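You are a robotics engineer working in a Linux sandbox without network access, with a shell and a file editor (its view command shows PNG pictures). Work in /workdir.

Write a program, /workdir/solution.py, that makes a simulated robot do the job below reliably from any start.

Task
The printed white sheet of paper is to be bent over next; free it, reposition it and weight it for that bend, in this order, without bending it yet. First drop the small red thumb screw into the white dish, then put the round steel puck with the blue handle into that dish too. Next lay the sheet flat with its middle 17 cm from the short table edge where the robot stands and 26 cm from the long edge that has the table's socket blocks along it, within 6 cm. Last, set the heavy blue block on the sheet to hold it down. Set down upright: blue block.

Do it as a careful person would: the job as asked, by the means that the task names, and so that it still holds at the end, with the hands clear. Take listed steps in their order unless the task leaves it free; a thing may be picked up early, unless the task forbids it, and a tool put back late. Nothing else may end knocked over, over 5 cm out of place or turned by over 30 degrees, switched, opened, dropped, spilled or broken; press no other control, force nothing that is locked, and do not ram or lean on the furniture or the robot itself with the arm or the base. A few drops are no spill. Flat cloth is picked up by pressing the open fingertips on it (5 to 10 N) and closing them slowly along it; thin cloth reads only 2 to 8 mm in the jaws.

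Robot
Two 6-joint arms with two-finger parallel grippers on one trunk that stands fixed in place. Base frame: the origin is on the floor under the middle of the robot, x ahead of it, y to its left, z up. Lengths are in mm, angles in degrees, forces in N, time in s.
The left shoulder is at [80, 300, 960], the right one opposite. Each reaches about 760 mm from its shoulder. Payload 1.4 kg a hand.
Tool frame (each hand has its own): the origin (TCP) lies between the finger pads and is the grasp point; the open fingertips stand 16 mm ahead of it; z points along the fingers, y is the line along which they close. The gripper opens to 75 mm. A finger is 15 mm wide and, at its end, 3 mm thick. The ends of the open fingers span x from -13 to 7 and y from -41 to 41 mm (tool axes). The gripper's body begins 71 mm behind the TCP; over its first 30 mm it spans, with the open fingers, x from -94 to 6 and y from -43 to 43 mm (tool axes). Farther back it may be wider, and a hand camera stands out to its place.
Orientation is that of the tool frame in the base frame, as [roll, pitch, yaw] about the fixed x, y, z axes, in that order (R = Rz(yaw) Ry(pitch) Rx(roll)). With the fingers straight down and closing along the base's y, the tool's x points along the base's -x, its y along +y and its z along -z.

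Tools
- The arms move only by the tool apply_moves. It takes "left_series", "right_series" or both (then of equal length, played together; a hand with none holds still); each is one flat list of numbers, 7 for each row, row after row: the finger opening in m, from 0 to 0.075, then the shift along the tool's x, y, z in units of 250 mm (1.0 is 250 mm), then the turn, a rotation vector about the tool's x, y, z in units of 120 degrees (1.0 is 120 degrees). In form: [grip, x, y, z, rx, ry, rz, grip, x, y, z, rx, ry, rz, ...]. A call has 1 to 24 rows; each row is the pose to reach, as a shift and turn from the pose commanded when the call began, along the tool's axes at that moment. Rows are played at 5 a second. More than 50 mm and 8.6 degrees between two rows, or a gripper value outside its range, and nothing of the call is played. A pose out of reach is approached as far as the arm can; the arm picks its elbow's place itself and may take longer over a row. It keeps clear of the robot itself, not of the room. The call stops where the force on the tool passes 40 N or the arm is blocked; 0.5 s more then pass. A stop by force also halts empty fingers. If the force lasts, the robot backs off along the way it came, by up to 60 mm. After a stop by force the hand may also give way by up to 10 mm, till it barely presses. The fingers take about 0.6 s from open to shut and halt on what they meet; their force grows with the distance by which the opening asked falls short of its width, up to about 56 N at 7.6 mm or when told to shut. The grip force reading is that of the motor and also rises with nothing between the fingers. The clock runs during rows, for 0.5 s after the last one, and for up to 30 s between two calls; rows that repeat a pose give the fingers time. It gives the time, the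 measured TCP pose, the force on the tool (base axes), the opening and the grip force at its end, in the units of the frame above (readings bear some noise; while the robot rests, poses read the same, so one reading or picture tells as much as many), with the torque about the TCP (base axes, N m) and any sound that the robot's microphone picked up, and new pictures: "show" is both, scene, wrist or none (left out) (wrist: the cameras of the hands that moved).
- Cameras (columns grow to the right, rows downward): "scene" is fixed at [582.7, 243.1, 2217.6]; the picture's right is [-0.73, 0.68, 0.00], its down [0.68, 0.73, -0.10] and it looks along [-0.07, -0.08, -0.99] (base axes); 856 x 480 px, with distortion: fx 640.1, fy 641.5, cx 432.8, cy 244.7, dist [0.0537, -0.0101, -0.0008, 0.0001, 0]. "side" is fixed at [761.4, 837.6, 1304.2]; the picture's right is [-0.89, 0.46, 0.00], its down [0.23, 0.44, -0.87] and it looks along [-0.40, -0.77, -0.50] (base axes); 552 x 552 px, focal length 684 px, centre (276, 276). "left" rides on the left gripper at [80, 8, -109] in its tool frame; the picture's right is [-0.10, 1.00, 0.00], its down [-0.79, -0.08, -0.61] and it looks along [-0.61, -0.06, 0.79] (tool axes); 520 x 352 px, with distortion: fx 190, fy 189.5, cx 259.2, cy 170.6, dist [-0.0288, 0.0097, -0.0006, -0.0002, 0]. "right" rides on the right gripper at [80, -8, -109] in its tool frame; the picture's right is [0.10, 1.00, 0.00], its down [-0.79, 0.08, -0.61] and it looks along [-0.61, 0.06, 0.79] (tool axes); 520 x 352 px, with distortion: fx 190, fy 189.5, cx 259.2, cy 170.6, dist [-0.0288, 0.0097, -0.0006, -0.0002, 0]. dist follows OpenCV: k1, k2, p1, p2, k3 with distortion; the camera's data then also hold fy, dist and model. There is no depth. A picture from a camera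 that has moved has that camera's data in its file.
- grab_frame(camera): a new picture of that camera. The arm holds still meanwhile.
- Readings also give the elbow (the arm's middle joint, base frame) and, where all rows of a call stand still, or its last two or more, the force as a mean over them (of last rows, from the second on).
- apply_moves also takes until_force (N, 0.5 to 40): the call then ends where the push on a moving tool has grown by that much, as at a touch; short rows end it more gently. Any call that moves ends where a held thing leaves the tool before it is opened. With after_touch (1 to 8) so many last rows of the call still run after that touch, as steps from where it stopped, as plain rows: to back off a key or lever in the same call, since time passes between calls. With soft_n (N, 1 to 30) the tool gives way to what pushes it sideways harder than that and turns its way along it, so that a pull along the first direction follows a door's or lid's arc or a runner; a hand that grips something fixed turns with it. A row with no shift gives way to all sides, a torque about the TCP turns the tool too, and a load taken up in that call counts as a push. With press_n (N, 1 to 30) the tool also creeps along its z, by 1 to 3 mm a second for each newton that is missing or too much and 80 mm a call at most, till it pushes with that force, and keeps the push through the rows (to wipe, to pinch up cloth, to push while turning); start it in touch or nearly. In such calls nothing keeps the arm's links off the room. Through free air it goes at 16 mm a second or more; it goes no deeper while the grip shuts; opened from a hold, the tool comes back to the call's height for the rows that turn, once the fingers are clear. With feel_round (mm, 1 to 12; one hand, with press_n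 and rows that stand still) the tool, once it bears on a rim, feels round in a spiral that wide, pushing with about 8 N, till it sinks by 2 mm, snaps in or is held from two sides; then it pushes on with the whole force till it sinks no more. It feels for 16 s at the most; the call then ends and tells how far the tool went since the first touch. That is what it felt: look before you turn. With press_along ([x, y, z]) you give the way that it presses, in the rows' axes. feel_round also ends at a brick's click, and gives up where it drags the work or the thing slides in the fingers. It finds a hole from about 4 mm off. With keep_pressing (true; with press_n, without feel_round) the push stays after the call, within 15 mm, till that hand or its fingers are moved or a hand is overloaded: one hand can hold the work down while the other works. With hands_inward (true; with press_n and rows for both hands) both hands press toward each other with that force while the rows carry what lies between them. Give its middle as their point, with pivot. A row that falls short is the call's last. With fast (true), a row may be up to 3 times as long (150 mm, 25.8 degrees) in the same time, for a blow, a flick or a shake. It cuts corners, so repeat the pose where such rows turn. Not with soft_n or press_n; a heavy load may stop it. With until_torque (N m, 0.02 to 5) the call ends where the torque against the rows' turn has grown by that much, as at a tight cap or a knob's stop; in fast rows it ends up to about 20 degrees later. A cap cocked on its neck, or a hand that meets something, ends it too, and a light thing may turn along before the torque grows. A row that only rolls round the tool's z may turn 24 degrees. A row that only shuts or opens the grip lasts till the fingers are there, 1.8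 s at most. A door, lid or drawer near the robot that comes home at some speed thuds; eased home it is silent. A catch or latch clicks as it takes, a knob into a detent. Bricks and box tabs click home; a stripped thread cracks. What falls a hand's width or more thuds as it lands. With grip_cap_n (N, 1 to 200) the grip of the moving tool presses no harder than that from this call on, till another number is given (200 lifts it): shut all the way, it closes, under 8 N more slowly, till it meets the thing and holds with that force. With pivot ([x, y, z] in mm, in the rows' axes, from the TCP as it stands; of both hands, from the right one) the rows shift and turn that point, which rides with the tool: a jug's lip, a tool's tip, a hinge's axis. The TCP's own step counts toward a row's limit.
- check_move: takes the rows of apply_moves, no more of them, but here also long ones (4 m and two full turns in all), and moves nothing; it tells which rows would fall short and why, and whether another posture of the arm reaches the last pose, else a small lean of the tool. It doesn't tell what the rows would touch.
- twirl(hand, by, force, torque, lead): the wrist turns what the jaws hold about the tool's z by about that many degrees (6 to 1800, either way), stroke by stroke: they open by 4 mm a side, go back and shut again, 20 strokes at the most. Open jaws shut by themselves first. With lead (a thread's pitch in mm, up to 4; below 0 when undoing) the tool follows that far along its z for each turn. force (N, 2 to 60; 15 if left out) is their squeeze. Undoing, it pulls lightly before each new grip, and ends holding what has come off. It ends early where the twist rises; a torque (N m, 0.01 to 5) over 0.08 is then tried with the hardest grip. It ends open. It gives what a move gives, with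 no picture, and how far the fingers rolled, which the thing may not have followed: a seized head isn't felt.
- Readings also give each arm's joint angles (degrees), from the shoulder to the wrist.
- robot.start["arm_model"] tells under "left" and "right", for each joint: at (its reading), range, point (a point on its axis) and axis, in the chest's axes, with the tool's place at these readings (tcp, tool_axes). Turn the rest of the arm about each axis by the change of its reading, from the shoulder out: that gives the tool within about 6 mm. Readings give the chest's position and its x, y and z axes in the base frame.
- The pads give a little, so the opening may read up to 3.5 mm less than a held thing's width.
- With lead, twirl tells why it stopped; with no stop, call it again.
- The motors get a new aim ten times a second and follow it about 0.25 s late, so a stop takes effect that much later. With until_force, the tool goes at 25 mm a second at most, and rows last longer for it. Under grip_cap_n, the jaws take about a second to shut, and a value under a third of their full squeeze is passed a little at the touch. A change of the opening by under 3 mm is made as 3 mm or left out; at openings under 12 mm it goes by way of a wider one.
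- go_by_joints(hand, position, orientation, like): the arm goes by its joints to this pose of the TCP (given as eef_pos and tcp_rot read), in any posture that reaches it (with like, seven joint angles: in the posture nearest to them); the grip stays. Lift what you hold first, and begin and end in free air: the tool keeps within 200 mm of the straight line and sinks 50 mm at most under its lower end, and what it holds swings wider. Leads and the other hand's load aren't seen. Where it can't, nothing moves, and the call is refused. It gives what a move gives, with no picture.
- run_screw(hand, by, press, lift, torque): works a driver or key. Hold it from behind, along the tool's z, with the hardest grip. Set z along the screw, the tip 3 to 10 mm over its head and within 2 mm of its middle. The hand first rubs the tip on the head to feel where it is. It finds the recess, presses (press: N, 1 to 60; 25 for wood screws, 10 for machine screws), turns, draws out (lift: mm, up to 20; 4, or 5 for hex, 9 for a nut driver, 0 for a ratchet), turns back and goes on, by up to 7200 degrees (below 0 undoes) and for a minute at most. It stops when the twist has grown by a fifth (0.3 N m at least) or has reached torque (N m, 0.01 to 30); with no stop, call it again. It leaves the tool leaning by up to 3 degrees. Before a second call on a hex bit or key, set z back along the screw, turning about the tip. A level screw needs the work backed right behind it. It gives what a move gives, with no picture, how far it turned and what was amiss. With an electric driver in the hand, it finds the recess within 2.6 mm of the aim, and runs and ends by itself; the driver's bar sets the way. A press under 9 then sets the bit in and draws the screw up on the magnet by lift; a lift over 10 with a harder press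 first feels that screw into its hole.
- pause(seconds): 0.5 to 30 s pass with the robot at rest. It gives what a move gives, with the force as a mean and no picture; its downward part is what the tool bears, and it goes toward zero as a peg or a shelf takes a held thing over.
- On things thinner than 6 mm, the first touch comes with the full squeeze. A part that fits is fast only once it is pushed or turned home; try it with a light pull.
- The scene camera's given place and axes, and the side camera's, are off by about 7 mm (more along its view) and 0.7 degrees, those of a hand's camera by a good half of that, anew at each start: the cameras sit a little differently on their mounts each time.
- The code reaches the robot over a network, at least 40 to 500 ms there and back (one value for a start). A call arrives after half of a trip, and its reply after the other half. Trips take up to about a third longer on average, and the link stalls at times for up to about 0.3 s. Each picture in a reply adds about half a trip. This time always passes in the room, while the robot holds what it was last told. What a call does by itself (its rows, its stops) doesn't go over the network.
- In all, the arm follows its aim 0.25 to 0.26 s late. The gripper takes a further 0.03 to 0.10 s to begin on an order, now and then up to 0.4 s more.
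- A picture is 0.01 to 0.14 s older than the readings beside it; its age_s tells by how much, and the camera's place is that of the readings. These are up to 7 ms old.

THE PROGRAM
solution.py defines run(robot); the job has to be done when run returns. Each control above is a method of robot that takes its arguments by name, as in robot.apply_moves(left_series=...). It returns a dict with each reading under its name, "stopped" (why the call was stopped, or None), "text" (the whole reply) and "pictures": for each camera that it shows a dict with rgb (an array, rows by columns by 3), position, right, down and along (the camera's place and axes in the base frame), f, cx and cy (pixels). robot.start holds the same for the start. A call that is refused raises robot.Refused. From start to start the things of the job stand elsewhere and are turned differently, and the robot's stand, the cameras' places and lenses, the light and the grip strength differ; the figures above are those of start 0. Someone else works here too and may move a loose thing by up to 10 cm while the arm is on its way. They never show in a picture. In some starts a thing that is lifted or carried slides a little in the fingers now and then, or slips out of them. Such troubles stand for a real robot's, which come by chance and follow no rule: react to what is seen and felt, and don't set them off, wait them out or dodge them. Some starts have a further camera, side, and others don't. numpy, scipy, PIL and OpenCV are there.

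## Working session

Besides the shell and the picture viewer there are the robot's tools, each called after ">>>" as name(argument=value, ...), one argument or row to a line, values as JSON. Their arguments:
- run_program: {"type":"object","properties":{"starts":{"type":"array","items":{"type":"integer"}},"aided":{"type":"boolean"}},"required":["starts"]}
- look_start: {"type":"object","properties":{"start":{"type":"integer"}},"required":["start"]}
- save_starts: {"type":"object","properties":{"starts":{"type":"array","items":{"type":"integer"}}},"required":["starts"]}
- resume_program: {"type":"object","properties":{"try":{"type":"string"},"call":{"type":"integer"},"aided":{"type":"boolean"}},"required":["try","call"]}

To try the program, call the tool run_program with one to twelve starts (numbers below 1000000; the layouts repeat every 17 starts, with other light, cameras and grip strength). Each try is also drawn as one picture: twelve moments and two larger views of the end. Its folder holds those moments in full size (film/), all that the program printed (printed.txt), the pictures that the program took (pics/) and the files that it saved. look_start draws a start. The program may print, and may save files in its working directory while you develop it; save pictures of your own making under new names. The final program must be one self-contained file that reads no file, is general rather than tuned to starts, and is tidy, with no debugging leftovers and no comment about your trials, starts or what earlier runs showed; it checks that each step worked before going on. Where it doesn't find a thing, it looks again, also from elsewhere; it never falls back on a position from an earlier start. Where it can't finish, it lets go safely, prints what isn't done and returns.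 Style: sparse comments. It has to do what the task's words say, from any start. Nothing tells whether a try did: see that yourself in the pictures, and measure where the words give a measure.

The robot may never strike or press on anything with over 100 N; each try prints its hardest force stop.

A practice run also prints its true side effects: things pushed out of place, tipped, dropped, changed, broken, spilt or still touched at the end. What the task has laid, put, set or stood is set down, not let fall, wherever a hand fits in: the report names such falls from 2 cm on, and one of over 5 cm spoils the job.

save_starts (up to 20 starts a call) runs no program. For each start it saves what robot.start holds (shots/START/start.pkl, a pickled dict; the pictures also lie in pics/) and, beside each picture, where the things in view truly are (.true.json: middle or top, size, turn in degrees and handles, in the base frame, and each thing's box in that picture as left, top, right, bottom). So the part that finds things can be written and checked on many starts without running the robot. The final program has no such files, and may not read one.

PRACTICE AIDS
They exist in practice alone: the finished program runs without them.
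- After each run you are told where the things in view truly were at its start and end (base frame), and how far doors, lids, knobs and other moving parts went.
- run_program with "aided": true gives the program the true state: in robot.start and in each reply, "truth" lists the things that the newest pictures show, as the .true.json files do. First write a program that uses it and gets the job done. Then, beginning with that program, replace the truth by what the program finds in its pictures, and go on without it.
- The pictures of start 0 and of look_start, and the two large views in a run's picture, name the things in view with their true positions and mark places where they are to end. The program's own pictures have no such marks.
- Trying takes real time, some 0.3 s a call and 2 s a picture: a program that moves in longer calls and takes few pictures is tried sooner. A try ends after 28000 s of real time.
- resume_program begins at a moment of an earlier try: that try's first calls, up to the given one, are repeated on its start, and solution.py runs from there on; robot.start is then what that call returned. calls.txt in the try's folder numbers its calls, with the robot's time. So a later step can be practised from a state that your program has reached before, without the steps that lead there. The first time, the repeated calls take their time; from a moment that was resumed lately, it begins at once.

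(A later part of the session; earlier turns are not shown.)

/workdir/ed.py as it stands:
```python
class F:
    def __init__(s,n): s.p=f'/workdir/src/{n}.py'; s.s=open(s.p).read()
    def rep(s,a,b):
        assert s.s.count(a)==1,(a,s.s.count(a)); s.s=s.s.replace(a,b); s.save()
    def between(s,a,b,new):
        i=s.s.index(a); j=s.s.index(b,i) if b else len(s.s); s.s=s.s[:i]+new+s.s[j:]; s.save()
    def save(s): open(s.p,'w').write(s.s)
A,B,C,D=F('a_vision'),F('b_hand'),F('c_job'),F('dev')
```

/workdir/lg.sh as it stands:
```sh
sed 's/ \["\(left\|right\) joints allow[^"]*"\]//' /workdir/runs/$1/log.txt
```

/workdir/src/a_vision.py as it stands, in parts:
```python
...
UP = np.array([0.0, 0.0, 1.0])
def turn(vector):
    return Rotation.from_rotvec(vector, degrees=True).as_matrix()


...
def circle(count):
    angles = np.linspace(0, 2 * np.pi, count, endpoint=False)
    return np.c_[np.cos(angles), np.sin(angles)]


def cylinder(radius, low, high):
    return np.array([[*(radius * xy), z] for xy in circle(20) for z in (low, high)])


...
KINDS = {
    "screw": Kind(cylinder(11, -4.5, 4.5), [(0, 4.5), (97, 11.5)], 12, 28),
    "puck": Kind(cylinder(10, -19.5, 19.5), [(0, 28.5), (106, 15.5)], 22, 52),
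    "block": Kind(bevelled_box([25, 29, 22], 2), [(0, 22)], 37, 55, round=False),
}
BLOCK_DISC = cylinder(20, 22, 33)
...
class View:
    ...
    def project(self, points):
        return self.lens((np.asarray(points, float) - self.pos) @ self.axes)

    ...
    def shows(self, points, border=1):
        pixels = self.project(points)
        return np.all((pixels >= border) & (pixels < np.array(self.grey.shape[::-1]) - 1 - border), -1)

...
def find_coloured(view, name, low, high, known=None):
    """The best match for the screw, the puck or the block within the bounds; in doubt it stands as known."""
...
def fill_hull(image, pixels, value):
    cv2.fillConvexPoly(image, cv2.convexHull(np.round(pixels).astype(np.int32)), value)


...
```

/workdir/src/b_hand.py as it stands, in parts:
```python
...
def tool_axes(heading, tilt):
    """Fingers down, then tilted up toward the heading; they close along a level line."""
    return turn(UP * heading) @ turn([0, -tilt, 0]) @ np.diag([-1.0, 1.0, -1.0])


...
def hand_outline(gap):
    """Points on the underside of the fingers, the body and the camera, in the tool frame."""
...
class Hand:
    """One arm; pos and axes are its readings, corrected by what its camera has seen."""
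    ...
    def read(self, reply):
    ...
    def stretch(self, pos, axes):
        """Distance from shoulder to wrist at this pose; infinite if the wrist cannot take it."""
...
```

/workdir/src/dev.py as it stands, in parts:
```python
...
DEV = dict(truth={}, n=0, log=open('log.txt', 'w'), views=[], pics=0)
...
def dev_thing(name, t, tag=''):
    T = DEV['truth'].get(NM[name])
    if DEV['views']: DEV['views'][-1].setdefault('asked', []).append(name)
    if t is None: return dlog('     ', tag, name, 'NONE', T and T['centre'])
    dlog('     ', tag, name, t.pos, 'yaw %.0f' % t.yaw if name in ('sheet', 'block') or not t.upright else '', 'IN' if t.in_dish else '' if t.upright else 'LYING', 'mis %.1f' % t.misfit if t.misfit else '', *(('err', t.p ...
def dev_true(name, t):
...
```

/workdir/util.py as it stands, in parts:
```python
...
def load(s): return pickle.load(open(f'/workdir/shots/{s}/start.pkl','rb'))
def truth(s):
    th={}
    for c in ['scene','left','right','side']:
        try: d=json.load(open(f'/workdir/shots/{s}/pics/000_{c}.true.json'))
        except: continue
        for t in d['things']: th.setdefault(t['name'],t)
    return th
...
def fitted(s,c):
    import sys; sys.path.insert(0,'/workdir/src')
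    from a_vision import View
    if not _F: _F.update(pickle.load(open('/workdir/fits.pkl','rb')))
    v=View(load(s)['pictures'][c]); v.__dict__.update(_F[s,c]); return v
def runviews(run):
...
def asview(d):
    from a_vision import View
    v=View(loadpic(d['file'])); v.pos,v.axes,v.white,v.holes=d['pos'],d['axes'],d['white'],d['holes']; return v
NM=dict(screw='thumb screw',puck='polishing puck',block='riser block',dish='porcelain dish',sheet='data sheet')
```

View /workdir/view/o.png

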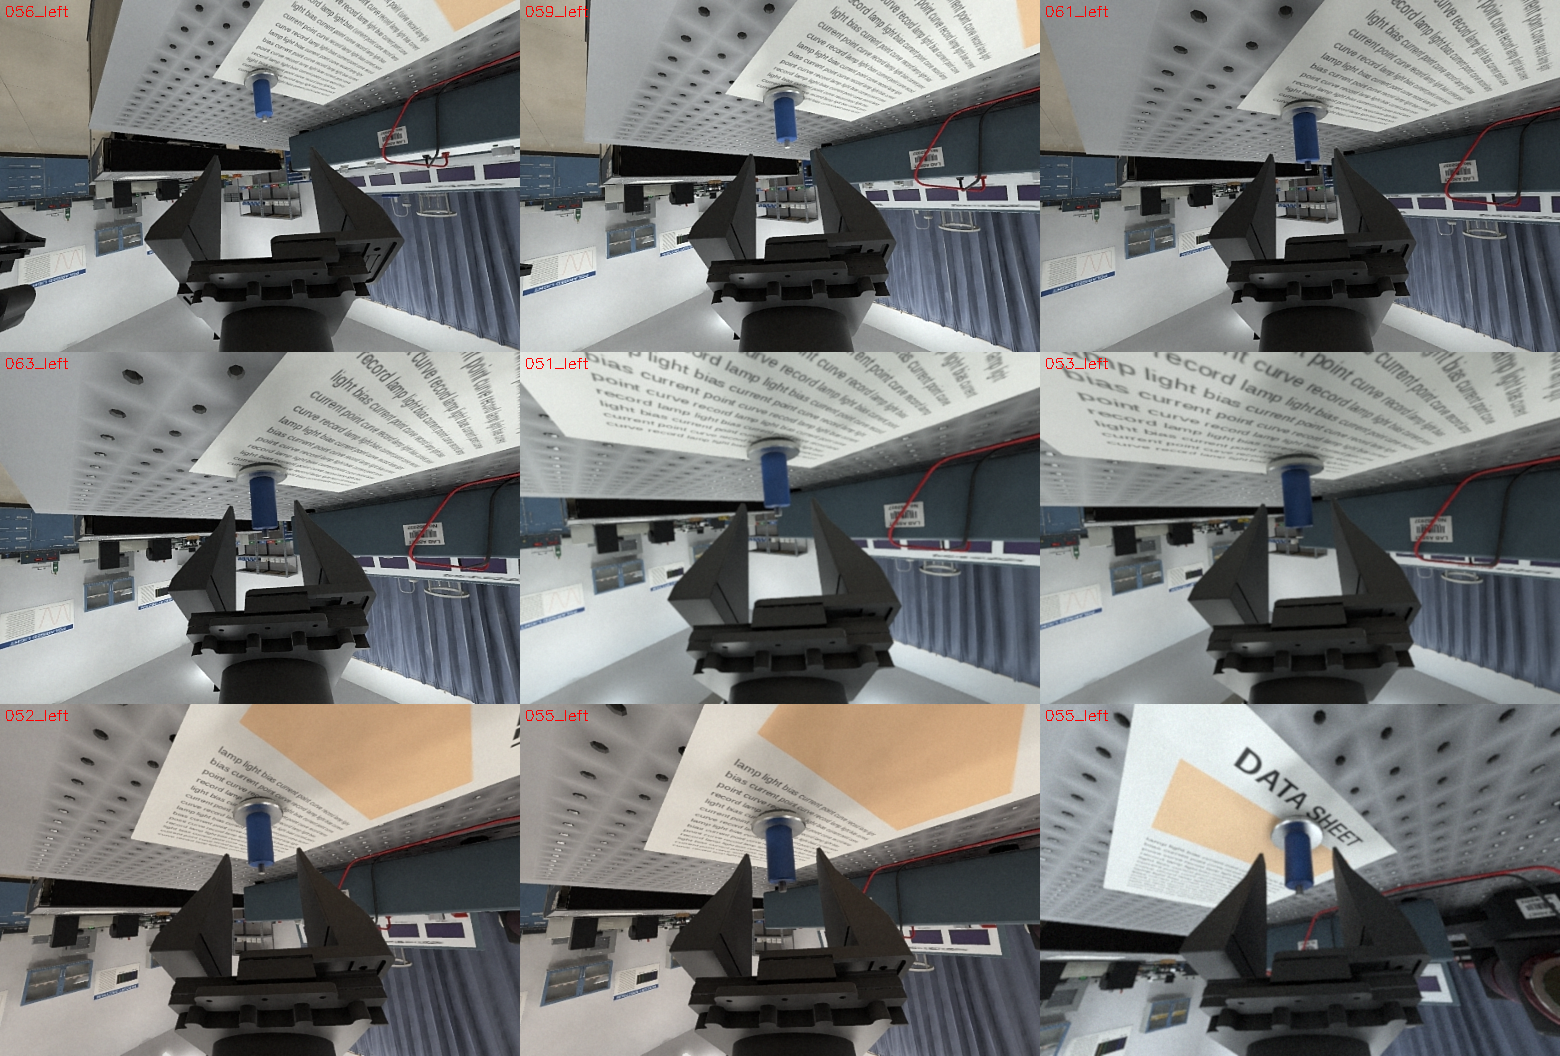

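```bash
cd /workdir && cat util.py ev.py t11.py t13.py
```

```text
import pickle,cv2,numpy as np,json
def load(s): return pickle.load(open(f'/workdir/shots/{s}/start.pkl','rb'))
def truth(s):
    th={}
    for c in ['scene','left','right','side']:
        try: d=json.load(open(f'/workdir/shots/{s}/pics/000_{c}.true.json'))
        except: continue
        for t in d['things']: th.setdefault(t['name'],t)
    return th
def project(p,P):
    P=np.asarray(P,float)-np.asarray(p['position'])
    z=P@np.asarray(p['along']); z=np.maximum(z,1e-3)
    x=P@np.asarray(p['right'])/z; y=P@np.asarray(p['down'])/z
    k1,k2,p1,p2,k3=p.get('dist',np.zeros(5))
    r2=x*x+y*y; k=1+r2*(k1+r2*(k2+r2*k3))
    xd=x*k+2*p1*x*y+p2*(r2+2*x*x); yd=y*k+p1*(r2+2*y*y)+2*p2*x*y
    return np.stack([p['cx']+p['f']*xd,p['cy']+p.get('fy',p['f'])*yd],-1)
def ortho(p,z=800,x0=250,x1=1000,y0=-600,y1=650,res=2):
    xs=np.arange(x1,x0,-res); ys=np.arange(y1,y0,-res)
    X,Y=np.meshgrid(xs,ys,indexing='ij')
    uv=project(p,np.stack([X,Y,np.full(X.shape,z)],-1)).astype(np.float32)
    return cv2.remap(np.ascontiguousarray(p['rgb']),uv[...,0],uv[...,1],cv2.INTER_LINEAR)
def loadpic(path):
    p=json.load(open(path.replace('.png','.json')))
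    p={k:(np.array(v) if isinstance(v,list) else v) for k,v in p.items()}
    p['rgb']=cv2.imread(path)[:,:,::-1].copy()
    return p
_F={}
def fitted(s,c):
    import sys; sys.path.insert(0,'/workdir/src')
    from a_vision import View
    if not _F: _F.update(pickle.load(open('/workdir/fits.pkl','rb')))
    v=View(load(s)['pictures'][c]); v.__dict__.update(_F[s,c]); return v
def runviews(run):
    import sys,glob,os; sys.path.insert(0,'/workdir/src')
    from a_vision import View
    R=f'/workdir/runs/{run}'; files=[f for f in sorted(glob.glob(R+'/pics/*.png')) if not os.path.basename(f).startswith('000')]
    out=[]
    for d in pickle.load(open(R+'/views.pkl','rb')):
        if d['pic']>len(files): continue
        f=files[d['pic']-1] if d['pic'] else f"{R}/pics/000_{d['side']}.png"
        assert d['side'] in f,(f,d['side'],d['pic'])
        d['file']=f; d['run']=run; out.append(d)
    return out
def asview(d):
    from a_vision import View
    v=View(loadpic(d['file'])); v.pos,v.axes,v.white,v.holes=d['pos'],d['axes'],d['white'],d['holes']; return v
NM=dict(screw='thumb screw',puck='polishing puck',block='riser block',dish='porcelain dish',sheet='data sheet')
# ev.py name run... : find_coloured errors (radial, lateral) on wrist views
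from util import *
import sys; sys.path.insert(0,'src')
from a_vision import *
np.set_printoptions(precision=1,suppress=True,linewidth=250)
name=sys.argv[1]
for run in sys.argv[2:]:
    run,_,lim=run.partition(':')
    for d in runviews(run):
        if lim and d['pic']>int(lim): break
        T=d['truth'].get(NM[name])
        if d['side']=='scene' or not T or name not in d.get('asked',[]) or not len(d['holes']) or d['load']: continue
        v=asview(d); c=np.array(T['centre'])
        if norm(c-v.pos)>300: continue
        t=find_coloured(v,name,c[:2]-50,c[:2]+50)
        if t is None: print(run,d['pic'],'none'); continue
        u=(c-v.pos)[:2]; u/=norm(u); e=(t.pos-c)[:2]; direction_to(v,name,t)
        print(run,d['pic'],'h%.0f'%(v.pos[2]-800),np.array([e@u,u[0]*e[1]-u[1]*e[0]]),'yaw %.0f'%wrap(t.yaw-T['yaw'],180),t.upright,'tilt',T['tilt'],[round(float(f.misfit),2) for f in v.found],'fill %.2f'%v.dev)
# crops with mask outline (red) and true model (green): t11.py name run:p,p ...
from util import *
import sys; sys.path.insert(0,'src')
from a_vision import *
name=sys.argv[1]; ims=[]
for a in sys.argv[2:]:
    run,ps=a.split(':'); D={d['pic']:d for d in runviews(run)}
    for p in ps.split(','):
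        d=D[int(p)]; v=asview(d); T=d['truth'][NM[name]]; k=KINDS[name]
        c=np.r_[T['centre'][:2],800+k.rests[0][1]]; P=v.project(k.body@turn(UP*T['yaw']).T+c)
        m=P.mean(0); h=np.ptp(P,axis=0).max()*0.85+3; z=150/h
        M=np.array([[z,0,150-m[0]*z],[0,z,150-m[1]*z]])
        im=cv2.warpAffine(np.clip(v.rgb[...,::-1]*1.4,0,255).astype(np.uint8),M,(300,300),flags=cv2.INTER_CUBIC)
        for o in coloured_patches(v,name): cv2.polylines(im,[np.int32((o-m)*z+150)],True,(0,0,255),1)
        cv2.polylines(im,[cv2.convexHull(np.int32((P-m)*z+150))],True,(0,255,0),1)
        cv2.putText(im,run[:3]+run[9:]+':'+p,(3,14),0,.5,(0,255,255)); ims.append(im)
while len(ims)%5: ims.append(ims[0]*0)
cv2.imwrite('view/o.png',np.vstack([np.hstack(ims[i:i+5]) for i in range(0,len(ims),5)]))
from util import *
import sys; sys.path.insert(0,'src')
from a_vision import *
np.set_printoptions(precision=2,suppress=True,linewidth=250)
R={}
for s in range(80):
    v=fitted(s,'scene'); T=truth(s)
    for n in KINDS:
        c=np.array(T[NM[n]]['centre'][:2]); t=find_coloured(v,n,c-60,c+60)
        if t is None: print(s,n,'none',[f.misfit for f in v.found]); continue
        e=wrap(t.pos[:2]-c,25); m=[f.misfit for f in v.found]
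        R.setdefault(n,[]).append([*e,t.misfit,wrap(t.yaw-T[NM[n]]['yaw'],180) if n=='block' else m[0]-1.2*m[1], t.upright and (n!='block' or disc_on_top(v,t))])
for n,a in R.items(): print(n,len(a),*np.percentile(a,[0,5,50,95,100],axis=0),sep='\n  ')
for d in runviews('008_start4')[:32]:
    if d['side']=='scene':
        v=asview(d); c=np.array(d['truth'][NM['screw']]['centre'][:2]); find_coloured(v,'screw',c-60,c+60); print(np.array([f.misfit for f in v.found]))
```

```bash
cd /workdir && cat > t14.py <<'E'
from util import *
import sys,glob,os; sys.path.insert(0,'src')
from a_vision import *
import pickle
R=[]
def add(v,name,T,tag):
    k=KINDS[name]
    if T.get('tilt',0)>3 or T['foot_top_z'][0]>802: return
    c=np.r_[T['centre'][:2],800+k.rests[0][1]]
    if not v.shows(c,15): return
    if tag[0]!='scene' and norm(c-v.pos)>330: return
    P=v.project(k.body@turn(UP*T['yaw']).T+c); m=P.mean(0)
    mask=np.zeros(v.grey.shape,np.uint8); fill_hull(mask,m+(P-m)*(0.85 if name=='block' else 0.5),1)
    if name=='block': 
        Q=v.project(BLOCK_DISC+c); fill_hull(mask,Q.mean(0)+(Q-Q.mean(0))*1.2,0)
    px=(cv2.GaussianBlur(v.rgb,(0,0),0.7)/v.white)[mask>0]
    if len(px)>3: R.append((name,tag,np.median(px,0),px[np.random.randint(len(px),size=20)]))
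for run in sorted(glob.glob('runs/009*')+glob.glob('runs/01*')):
    for d in runviews(os.path.basename(run)):
        if d['side']=='scene' or d['load']: continue
        v=asview(d)
        for n in KINDS:
            T=d['truth'].get(NM[n])
            if T: add(v,n,T,(d['side'],d['run'],d['pic']))
for s in range(80):
    v=fitted(s,'scene'); T=truth(s)
    for n in KINDS:
        c=np.array(T[NM[n]]['centre'][:2]); t=find_coloured(v,n,c-60,c+60)
        if t: add(v,n,dict(T[NM[n]],centre=t.pos),('scene',s,0))
pickle.dump(R,open('cols.pkl','wb'))
im=np.full((1000,1500,3),255,np.uint8)
col=dict(screw=(0,0,255),puck=(255,0,0),block=(0,140,0))
def pt(k,x,y,x0,x1,y0,y1): return (int((k%3)*500+(x-x0)/(x1-x0)*490),int((k//3)*500+490-(y-y0)/(y1-y0)*490))
for n,tag,med,px in R:
    o=3*(tag[0]=='scene')
    for (r,g,b),sz in [(med,3)]:
        cv2.circle(im,pt(o,b,b-g,0,2,-.1,.9),sz,col[n],1)
        cv2.circle(im,pt(o+1,b,b-r,0,2,-.1,1.4),sz,col[n],1)
        cv2.circle(im,pt(o+2,r,min(r-g,r-2*g+b),0,2,-.1,1.4),sz,col[n],1)
for k in range(6):
    y1=.9 if k%3==0 else 1.4
    for x in np.arange(0,2,.2): cv2.line(im,pt(k,x,-.1,0,2,-.1,y1),pt(k,x,y1,0,2,-.1,y1),(220,220,220)); cv2.putText(im,'%.1f'%x,pt(k,x,-.1,0,2,-.1,y1),0,.35,0)
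    for y in np.arange(0,y1,.1): cv2.line(im,pt(k,0,y,0,2,-.1,y1),pt(k,2,y,0,2,-.1,y1),(220,220,220)); cv2.putText(im,'%.1f'%y,pt(k,0,y,0,2,-.1,y1),0,.35,0)
cv2.imwrite('view/o.png',im)
E
python3 t14.py
```

```text
(no output)
```

View /workdir/view/o.png

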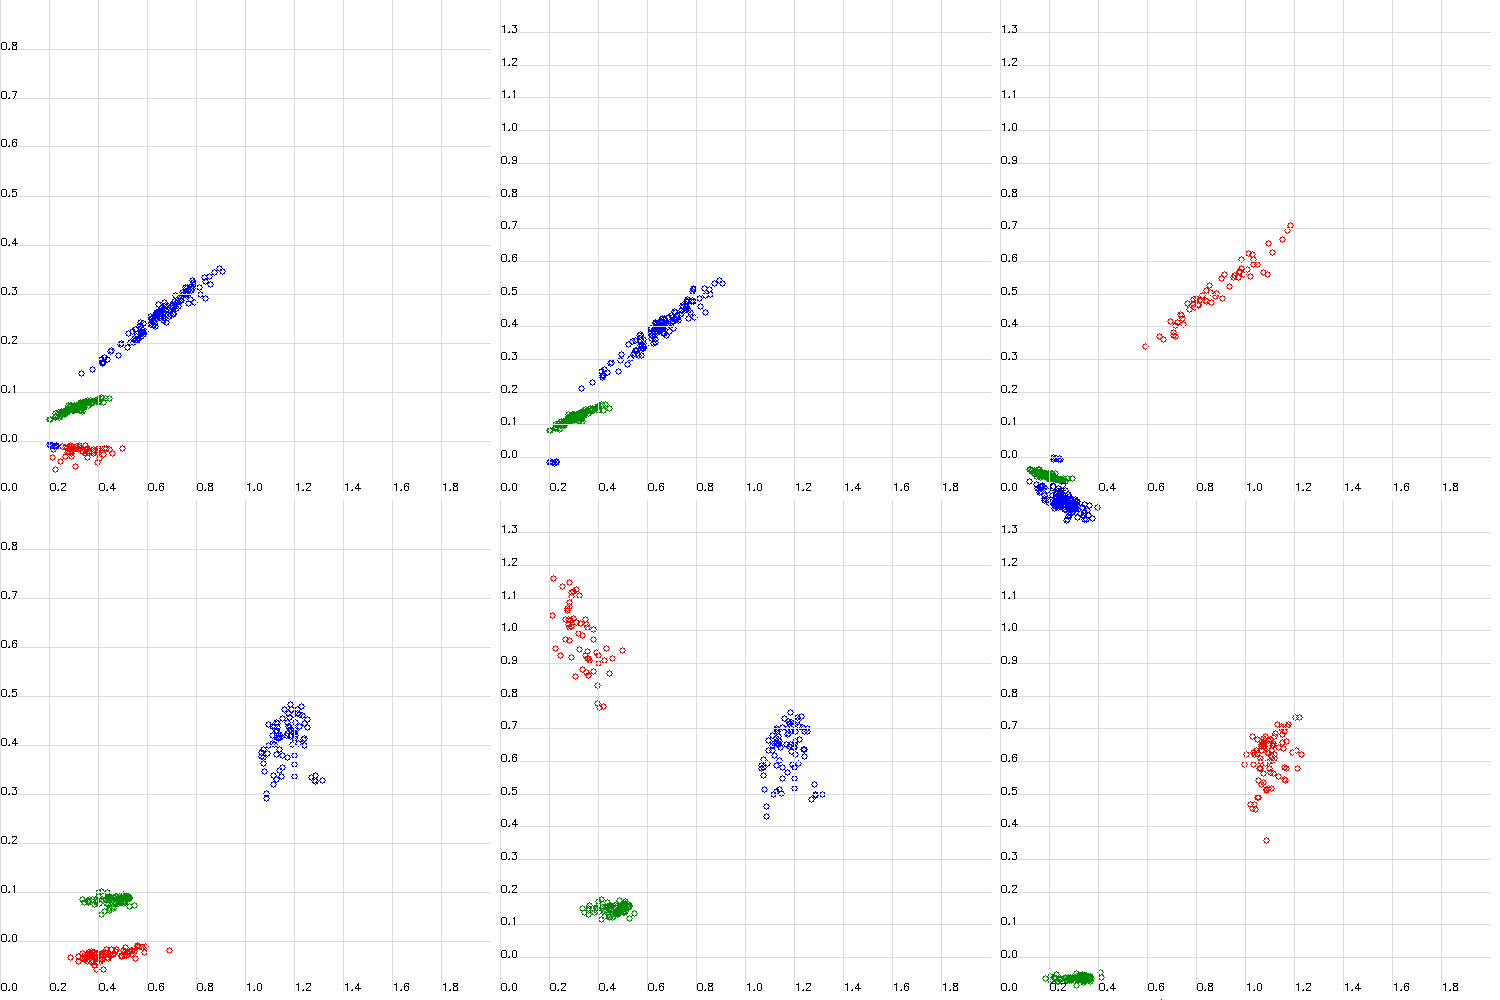

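```bash
cd /workdir && cat > fake.py <<'E'
import pickle,os,sys,numpy as np
os.chdir('/tmp'); 
src=''.join(open(f'/workdir/src/{n}.py').read() for n in ('a_vision','b_hand','c_job'))
exec(''.join(l for l in src.splitlines(True) if '#DEV' not in l))
os.chdir('/workdir')
from util import *
np.set_printoptions(precision=1,suppress=True,linewidth=250)
class Rb:
    def __init__(s,n): s.start=load(n)
E
cat > t15.py <<'E'
from fake import *
h=Hand(Rb(0),'left'); print(h.base); print(h.model['range'], h.model['point'],h.model['axis'],h.model['at'])
for tilt in (30,40,46,50,54,58,62,66):
    row=[]
    for off in (0,10,20,30,40,45):
        ok=[r for r in range(400,800,2) if h.stretch(np.r_[h.base[0]+r,h.base[1],828],tool_axes(off,tilt))<=511]
        row.append(h.base[0]+max(ok) if ok else None)
    print(tilt,np.array(row), 'low', (hand_outline(75)@tool_axes(0,tilt).T)[:,2].min().round(1))
E
python3 t15.py; for s in 1 2 3 6 7 8 10 12 13; do ./lg.sh 010_start$s | grep -H --label=$s -e MOVED -e ' no ' -e NONE | cut -c1-150; done; ./lg.sh 009_start5 | grep PICK
```

```text
[ 60.  300.1 960.1]
[[-148.  173.]
 [ -88.  118.]
 [   0.    0.]
 [   2.  175.]
 [ -88.   88.]
 [   2.  178.]
 [-118.  118.]] [[ 60.  300.  -40.9]
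 [ 80.  299.9   0. ]
 [ 80.  299.9   0. ]
 [197.4 299.5 236.5]
 [440.9 298.6 170.8]
 [479.  298.5  96. ]
 [438.8 298.4  61.5]] [[ 0.  0. -1.]
 [ 0.  1.  0.]
 [ 0.  0.  0.]
 [ 0.  1.  0.]
 [ 0.  1.  0.]
 [ 1. -0. -0.]
 [ 0.  0.  1.]] [ 0.2 26.4  0.  92.5 62.2 89.7 -0.1]
30 [662. 660. 656. 650. 642. 636.] low -16.9
40 [704. 702. 696. 688. 674. 666.] low -16.1
46 [728. 726. 718. 708. 692. 684.] low -15.4
50 [742. 740. 732. 722. 704. 694.] low -14.9
54 [756. 754. 746. 734. 716. 706.] low -14.3
58 [768. 766. 758. 746. 728. 716.] low -23.5
62 [780. 778. 770. 756. 738. 726.] low -34.6
66 [792. 788. 780. 766. 748. 736.] low -45.4
1:   49.11446 sheet NONE [556.0, -184.0, 800.0]
1:   49.56423 sheet NONE [556.0, -184.0, 800.0]
1:   block NONE [467.0, 12.0, 827.0]
1:   48.041325 sheet NONE [556.0, -184.0, 800.0]
1:   block NONE [556.0, -183.0, 828.0]
3:   60.6008 sheet NONE [563.0, -193.0, 800.0]
3:   block NONE [581.0, 303.0, 827.0]
3:   60.717106 sheet NONE [563.0, -193.0, 800.0]
3:   block NONE [468.0, 8.0, 827.0]
3:   60.85132 sheet NONE [564.0, -193.0, 800.0]
7:   58.191227 sheet NONE [561.0, -242.0, 800.0]
7:   block NONE [668.0, 151.0, 827.0]
7:   54.101585 sheet NONE [561.0, -242.0, 800.0]
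7:   58.263546 sheet NONE [562.0, -241.0, 800.0]
8:   block NONE [470.0, 12.0, 827.0]
10:   block NONE [601.0, 199.0, 827.0]
12:   block NONE [497.0, 205.0, 827.0]
13:59 look p20 (22, 100) no err [-2.8 -1.8 -3.4 -0.3 -0.9 0.3] innov [0. 0. 0. 0. 0. 0.] m 3
PICK screw left -21.085150239899807 30 1.7180000358985885
PICK puck right 18.13362292560761 48 13.74386618251339
PICK puck left -32.98018140468968 26 0.3
PICK block left -16.910110983466595 52 27.151369792041972
PICK block right 58.13525860691738 26 3.1230080663596436
```

```bash
cd /workdir && python3 - <<'E'
from ed import *
A.between('    if name == "screw":\n        return np.minimum(r - 2','\n\n\ndef coloured_patches','''    if name == "screw":
        return np.minimum(r - 2 * g + b, r - g) - np.clip(0.33 * r, 0.1, 0.2)
    if name == "puck":
        return np.minimum(b - 1.15 * r, b - g) - np.clip(0.31 * b, 0.07, 0.16)
    return np.minimum.reduce([b - 1.15 * r - 0.035, 0.3 * (0.85 - g), 0.2 - (b - g)])''')
E
python3 t13.py; python3 ev.py puck 010_start{0,1,2,3,6,7,8,9,10,11,12,13}; python3 ev.py screw 010_start{0,1,2,3,6,7,8,9,10,11,12,13};  python3 ev.py block 010_start{0,1,2,3,6,7,8,9,10,11,12,13}
```

```text
2 block none [np.float64(4.556726361649637)]
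screw
  80
  [-1.01 -0.52  0.11 -1.36  1.  ]
  [-0.88 -0.28  0.16 -1.3   1.  ]
  [-0.35  0.26  0.25 -0.78  1.  ]
  [ 0.21  0.71  0.44 -0.19  1.  ]
  [0.33 0.89 0.53 0.01 1.  ]
puck
  80
  [-1.63 -1.38  0.14 -4.68  1.  ]
  [-1.05 -1.05  0.21 -4.34  1.  ]
  [ 0.21  0.24  0.36 -2.78  1.  ]
  [ 1.25  1.28  0.57 -1.16  1.  ]
  [ 1.78  1.64  0.72 -0.53  1.  ]
block
  79
  [ -2.14  -7.04   0.35 -89.43   1.  ]
  [-0.75 -1.23  0.46 -2.31  1.  ]
  [ 0.94  1.88  0.72 -0.25  1.  ]
  [2.68 3.33 1.37 1.82 1.  ]
  [ 4.17  6.84  1.64 89.18  1.  ]
[0.27 0.99]
[1.26 0.26]
[1.18 0.27]
[1.21 0.28]
[1.22 0.39]
[1.3  0.62]
010_start0 12 h169 [2.1 0.8] yaw 18 True tilt 0 [0.63, 1.55] fill 0.97
010_start1 11 h197 [0.7 0.5] yaw -48 True tilt 0 [0.4, 0.77] fill 0.82
010_start2 11 h182 [ 1.5 -1.4] yaw 74 True tilt 0 [0.28, 1.02] fill 0.91
010_start3 11 h191 [0.9 0. ] yaw -76 True tilt 0 [0.35, 0.86] fill 0.87
010_start6 11 h196 [1.5 0.1] yaw -42 True tilt 0 [0.38, 0.87] fill 0.91
010_start7 11 h187 [ 1.4 -0.1] yaw -84 True tilt 0 [0.26, 0.89] fill 0.88
010_start8 11 h162 [ 3.7 -0.7] yaw 67 True tilt 0 [0.76, 1.81] fill 0.96
010_start9 12 h164 [ 1.1 -1.1] yaw 25 True tilt 0 [0.33, 1.31] fill 0.92
010_start9 17 h161 [ 1.8 -0.7] yaw 25 True tilt 0 [0.33, 1.3] fill 0.90
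010_start10 11 h168 [2.8 1. ] yaw 66 True tilt 0 [0.62, 1.57] fill 0.96
010_start10 17 h197 [0.1 0. ] yaw 59 True tilt 0 [0.35, 0.71] fill 0.87
010_start11 14 h133 [5.2 1.8] yaw 28 True tilt 0 [0.47, 2.21] fill 0.96
010_start11 15 h139 [5.1 1.2] yaw -30 True tilt 0 [0.54, 2.11] fill 0.94
010_start11 20 h131 [5.1 0.2] yaw -8 True tilt 0 [0.48, 2.27] fill 0.94
010_start11 21 h139 [4.8 0.9] yaw -48 True tilt 0 [0.45, 2.0] fill 0.97
010_start11 26 h133 [6.  0.8] yaw 9 True tilt 0 [0.51, 2.3] fill 0.93
010_start11 27 h140 [5.4 1.5] yaw -48 True tilt 0 [0.49, 2.03] fill 0.96
010_start11 32 h132 [5.9 1. ] yaw -7 True tilt 0 [0.48, 2.23] fill 0.95
010_start11 37 h127 [5.2 0.1] yaw 28 True tilt 0 [0.44, 2.27] fill 0.91
010_start11 38 h142 [5. 1.] yaw -42 True tilt 0 [0.46, 1.98] fill 0.95
010_start12 11 h176 [ 1.1 -1.3] yaw 48 True tilt 0 [0.42, 1.26] fill 0.90
010_start13 11 h131 [ 4.1 -1.8] yaw -45 True tilt 0 [0.4, 2.04] fill 0.93
010_start13 16 h128 [ 4.9 -1.6] yaw -10 True tilt 0 [0.46, 2.16] fill 0.94
010_start0 5 h193 [0.2 0.3] yaw 84 True tilt 0 [0.29, 0.37] fill 0.83
010_start1 4 h190 [ 0.7 -0. ] yaw -15 True tilt 0 [0.29, 0.36] fill 0.85
010_start2 4 h164 [ 1.7 -0.8] yaw -63 True tilt 0 [0.13, 0.47] fill 0.91
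010_start3 4 h189 [0.9 0.4] yaw -17 True tilt 0 [0.35, 0.39] fill 0.79
010_start6 4 h192 [0.8 0.3] yaw -50 True tilt 1 [0.29, 0.34] fill 0.90
010_start7 4 h192 [ 1.1 -0.6] yaw 16 True tilt 0 [0.22, 0.27] fill 0.89
010_start8 4 h181 [ 2.1 -1. ] yaw -6 True tilt 0 [0.36, 0.44] fill 0.80
010_start9 5 h172 [ 0.8 -0.6] yaw 47 True tilt 0 [0.2, 0.35] fill 0.90
010_start10 4 h175 [1.  0.3] yaw 69 True tilt 0 [0.32, 0.39] fill 0.85
010_start11 6 h190 [1.8 0.8] yaw 40 True tilt 0 [0.2, 0.35] fill 0.81
010_start11 7 h191 [1.3 0.7] yaw 34 True tilt 0 [0.22, 0.36] fill 0.86
010_start12 4 h194 [ 0.6 -1. ] yaw -36 True tilt 1 [0.34, 0.47] fill 0.83
010_start13 4 h162 [ 1.9 -0.9] yaw -7 True tilt 0 [0.21, 0.54] fill 0.88
010_start0 24 h154 [1.8 0.5] yaw -1 True tilt 0 [0.56] fill 0.73
010_start1 21 h188 [1.2 1.3] yaw 1 True tilt 0 [0.8] fill 0.80
010_start1 28 h181 [1.3 1. ] yaw 2 True tilt 0 [0.87] fill 0.87
010_start2 20 h180 [ 1.8 -0.4] yaw -1 True tilt 0 [0.46] fill 0.88
010_start2 26 h186 [2.2 1.4] yaw 2 True tilt 0 [0.7] fill 0.86
010_start3 21 h189 [1.8 0.9] yaw 0 True tilt 0 [0.9] fill 0.77
010_start3 28 h177 [2.7 1.1] yaw 2 True tilt 0 [1.04] fill 0.85
010_start6 20 h180 [1.8 0.8] yaw -0 True tilt 0 [0.43] fill 0.92
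010_start6 26 h181 [2.4 0.7] yaw 2 True tilt 0 [0.88] fill 0.69
010_start7 21 h154 [1.9 0.1] yaw -1 True tilt 0 [0.91] fill 0.70
010_start7 29 h187 [1.6 1.2] yaw 1 True tilt 0 [0.54] fill 0.87
010_start8 20 h186 [ 1.7 -0.6] yaw -1 True tilt 0 [0.43] fill 0.88
010_start8 27 h183 [1.5 0.2] yaw 1 True tilt 0 [1.04] fill 0.84
010_start9 26 h172 [1.5 0.2] yaw -2 True tilt 0 [1.02] fill 0.84
010_start9 29 h190 [1.1 0.3] yaw -1 True tilt 0 [1.06] fill 0.85
010_start9 35 h188 [1.9 0.8] yaw 0 True tilt 0 [0.73] fill 0.85
010_start10 27 h189 [1.3 0.3] yaw 0 True tilt 0 [0.83] fill 0.87
010_start10 33 h183 [2.9 0.5] yaw 2 True tilt 0 [0.74] fill 0.85
010_start12 20 h118 [7.3 2.6] yaw 2 True tilt 0 [0.71] fill 0.62
010_start13 25 h190 [ 1.9 -0.1] yaw 0 True tilt 0 [0.68] fill 0.71
010_start13 31 h189 [2.  0.1] yaw 1 True tilt 0 [0.44] fill 0.91
```

```bash
cd /workdir && python3 - <<'E'
from ed import *
A.rep('[(0, 4.5), (97, 11.5)]','[(0, 5.5), (97, 11.5)]')
A.rep('cylinder(10, -19.5, 19.5), [(0, 28.5),','cylinder(10, -19.5, 19.5), [(0, 30.5),')
E
python3 ev.py puck 010_start{0,1,8,10,13} 010_start11:16; ./lg.sh 010_start12 | cut -c1-170 | sed -n '/PICK block/,$p' | head -40; python3 t11.py block 010_start12:20,21,22,23 010_start0:24 010_start7:21 010_start6:26 010_start13:25 010_start3:21,28
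```

```text
010_start0 12 h169 [-0.7  0.8] yaw -0 True tilt 0 [0.55, 1.55] fill 0.96
010_start1 11 h197 [-1.4  0.5] yaw -48 True tilt 0 [0.42, 0.77] fill 0.81
010_start8 11 h162 [ 0.5 -0.7] yaw -77 True tilt 0 [0.67, 1.81] fill 0.95
010_start10 11 h168 [-0.3  1. ] yaw 66 True tilt 0 [0.54, 1.57] fill 0.95
010_start10 17 h197 [-1.7  0. ] yaw 50 True tilt 0 [0.3, 0.71] fill 0.85
010_start13 11 h131 [-0.3 -1.8] yaw -41 True tilt 0 [0.33, 2.04] fill 0.90
010_start13 16 h128 [ 0.3 -1.5] yaw -28 True tilt 0 [0.36, 2.16] fill 0.93
010_start11 14 h133 [0.1 1.7] yaw 28 True tilt 0 [0.36, 2.21] fill 0.90
010_start11 15 h139 [0.9 1.1] yaw -24 True tilt 0 [0.43, 2.11] fill 0.92
PICK block right 71.08076734914249 52 23.186604384806838
79 r t135 dp [173.8 659.4 -32.6] pos [459.4 84.8 916.3] lag [2.9 -5. 14.9] 0.7 tilt 53.3 Fz -0.1 g 75.1 el 91
80 look p20 (57, 99) OK err [-0.2 -13.5 -16.4 -1.8 7.3 -1.2] innov [-1.4 -1.7 -3.2 -1.2 0.3 0.1] m 4
   block NONE [497.0, 205.0, 827.0]
   block [496.8 212.7 822.] yaw -18 mis 0.7 err [-0.2 7.7] z [800. 855.] tilt 0 -20.0
   rise 92 miss [-25.4 5.4 21.5] plan 72 54 25
81 r t138 dp [19.8 73.6 -35.1] pos [479.7 158. 879.3] lag [3.8 -3.1 16.9] 0.5 tilt 53.9 Fz 0.0 g 75.1 el 72
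   p21 steer [0.5 -0.4 -0.8] fill 0.66
   rise 50 miss [1.2 1.7 -0.8] plan 72 54 25
83 r t139 dp [7.1 26.7 -28.5] pos [487.2 186.1 851.9] lag [3.3 -1.3 18.9] 0.9 tilt 54.1 Fz 0.3 g 75.1 el 64
   p22 steer [-0.1 0.1 0.2] fill 0.66
   rise 22 miss [2.6 -0.7 -0.1] plan 72 54 25
85 r t141 dp [5.1 13. -17.] pos [493.6 199.8 835.3] lag [4.5 -0.6 19.2] 1.0 tilt 54.1 Fz 0.3 g 75.1 el 58
   p23 steer [-0.4 -0. -1.8] fill 0.69
   rise 7 miss [-0.8 0.7 -1.6] plan 72 54 25
87 r t142 dp [1.3 6.3 -5.4] pos [494.3 205.7 826.9] lag [4.2 -1. 18.] 1.0 tilt 53.9 Fz 0.8 g 75.1 el 55
   rise 0 miss [-1.2 -0.1 -0.3] plan 72 54 25
88 r t144 dp [0. 0. 0.] pos [494.4 205.5 827.3] lag [0.2 -0.1 0.3] 0.7 tilt 53.7 Fz 0.4 g 50.0 el 54
89 r t147 dp [31. 37.9 104.5] pos [506. 216.5 832.5] lag [-19.5 -27.4 -98.5] 14.7 tilt 55.7 Fz -8.4 g 49.9 el 48
90 r t148 dp [-11.7 -11. 20.8] pos [496.7 207.3 835.1] lag [-16.7 -25.2 -117.2] 15.3 tilt 53.1 Fz -11.1 g 49.9 el 50
91 r t150 dp [-2.4 -1.8 18.2] pos [491.7 203.4 840.] lag [-19.2 -27. -130.9] 17.5 tilt 51.6 Fz -13.0 g 49.9 el 50
92 r t151 dp [2.7 2.1 13.2] pos [495.3 206.4 850.5] lag [-18.5 -26.4 -133.2] 18.0 tilt 53.2 Fz -12.4 g 49.9 el 50
93 r t156 dp [64.3 -410.6 2.7] pos [545.9 -175.3 887.9] lag [-34.2 -7.3 -96.] 16.6 tilt 55.0 Fz -11.1 g 49.9 el 119
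94 r t158 dp [1.9 -14.2 -28.7] pos [545.6 -190.1 875.2] lag [-36.6 -8.4 -80.2] 15.2 tilt 55.1 Fz -6.6 g 49.9 el 121
95 r t160 dp [1.9 1.6 -37.9] pos [544.6 -188.9 840.5] lag [-39.5 -8.8 -77.2] 14.8 tilt 54.0 Fz -6.3 g 49.9 el 123
96 r t160 dp [0. 0. -5.] pos [544.6 -189.1 835.6] lag [-39.5 -9.1 -77.1] 14.7 tilt 54.1 Fz -6.8 g 49.9 el 123
97 r t162 dp [-0. 0.1 -5.] pos [543.6 -189.1 830.1] lag [-40.5 -9.2 -77.5] 14.6 tilt 54.1 Fz -6.6 g 49.9 el 124
98 r t162 dp [0.5 0.1 -5.] pos [543.5 -189.1 825.2] lag [-41. -9.4 -77.5] 14.7 tilt 53.9 Fz -5.4 g 49.9 el 124
99 r t164 dp [0.5 0.1 -5.] pos [546.5 -188.3 824.2] lag [-38.9 -8.7 -73.3] 14.0 tilt 54.7 Fz -5.4 g 49.9 el 124
100 r t164 dp [-0.9 -0.3 -5.] pos [547.2 -186.9 823.9] lag [-37.3 -7. -68.5] 13.0 tilt 55.0 Fz -6.1 g 49.9 el 124
101 r t167 dp [-37.4 -6.9 -68.5] pos [545.2 -187.3 820.5] lag [-2. -0.5 -3.4] 0.1 tilt 55.1 Fz 0.0 g 49.9 el 124
   AT RELEASE block [553.3 -185.5 793.5] yaw 0 err [7.3 -0.5] z [800. 857.] tilt 1 -78.0
103 r t169 dp [0. 0. 0.] pos [545.5 -186. 820.9] lag [-1.8 0.8 -3.] 0.4 tilt 55.3 Fz 2.1 g 74.9 el 124
104 r t171 dp [-16.1 -3.5 66.4] pos [530. -190.7 880.7] lag [-0.8 -0.2 -9.7] 0.2 tilt 55.1 Fz -1.6 g 74.9 el 124
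105 r t175 dp [-251.5 -369.7 59.3] pos [284.1 -541.6 953.2] lag [-0.8 3.7 2.2] 0.6 tilt 16.3 Fz -0.8 g 74.9 el 104
106 SCENE p25 358
   63.044296 sheet [555. -186.8 800.] yaw 16 err [1. -0.8] z 0 tilt None
   [77.9 31.] dish [503.8 336.6 851.] err [-1.2 -0.4] z [800. 852.] tilt 0
   screw [523.9 336.8 808.5] IN err [2.9 -2.2] z [804. 832.] tilt 0
   puck [488.6 338.9 832.5] IN err [-3.4 4.9] z [800. 867.] tilt 19
```

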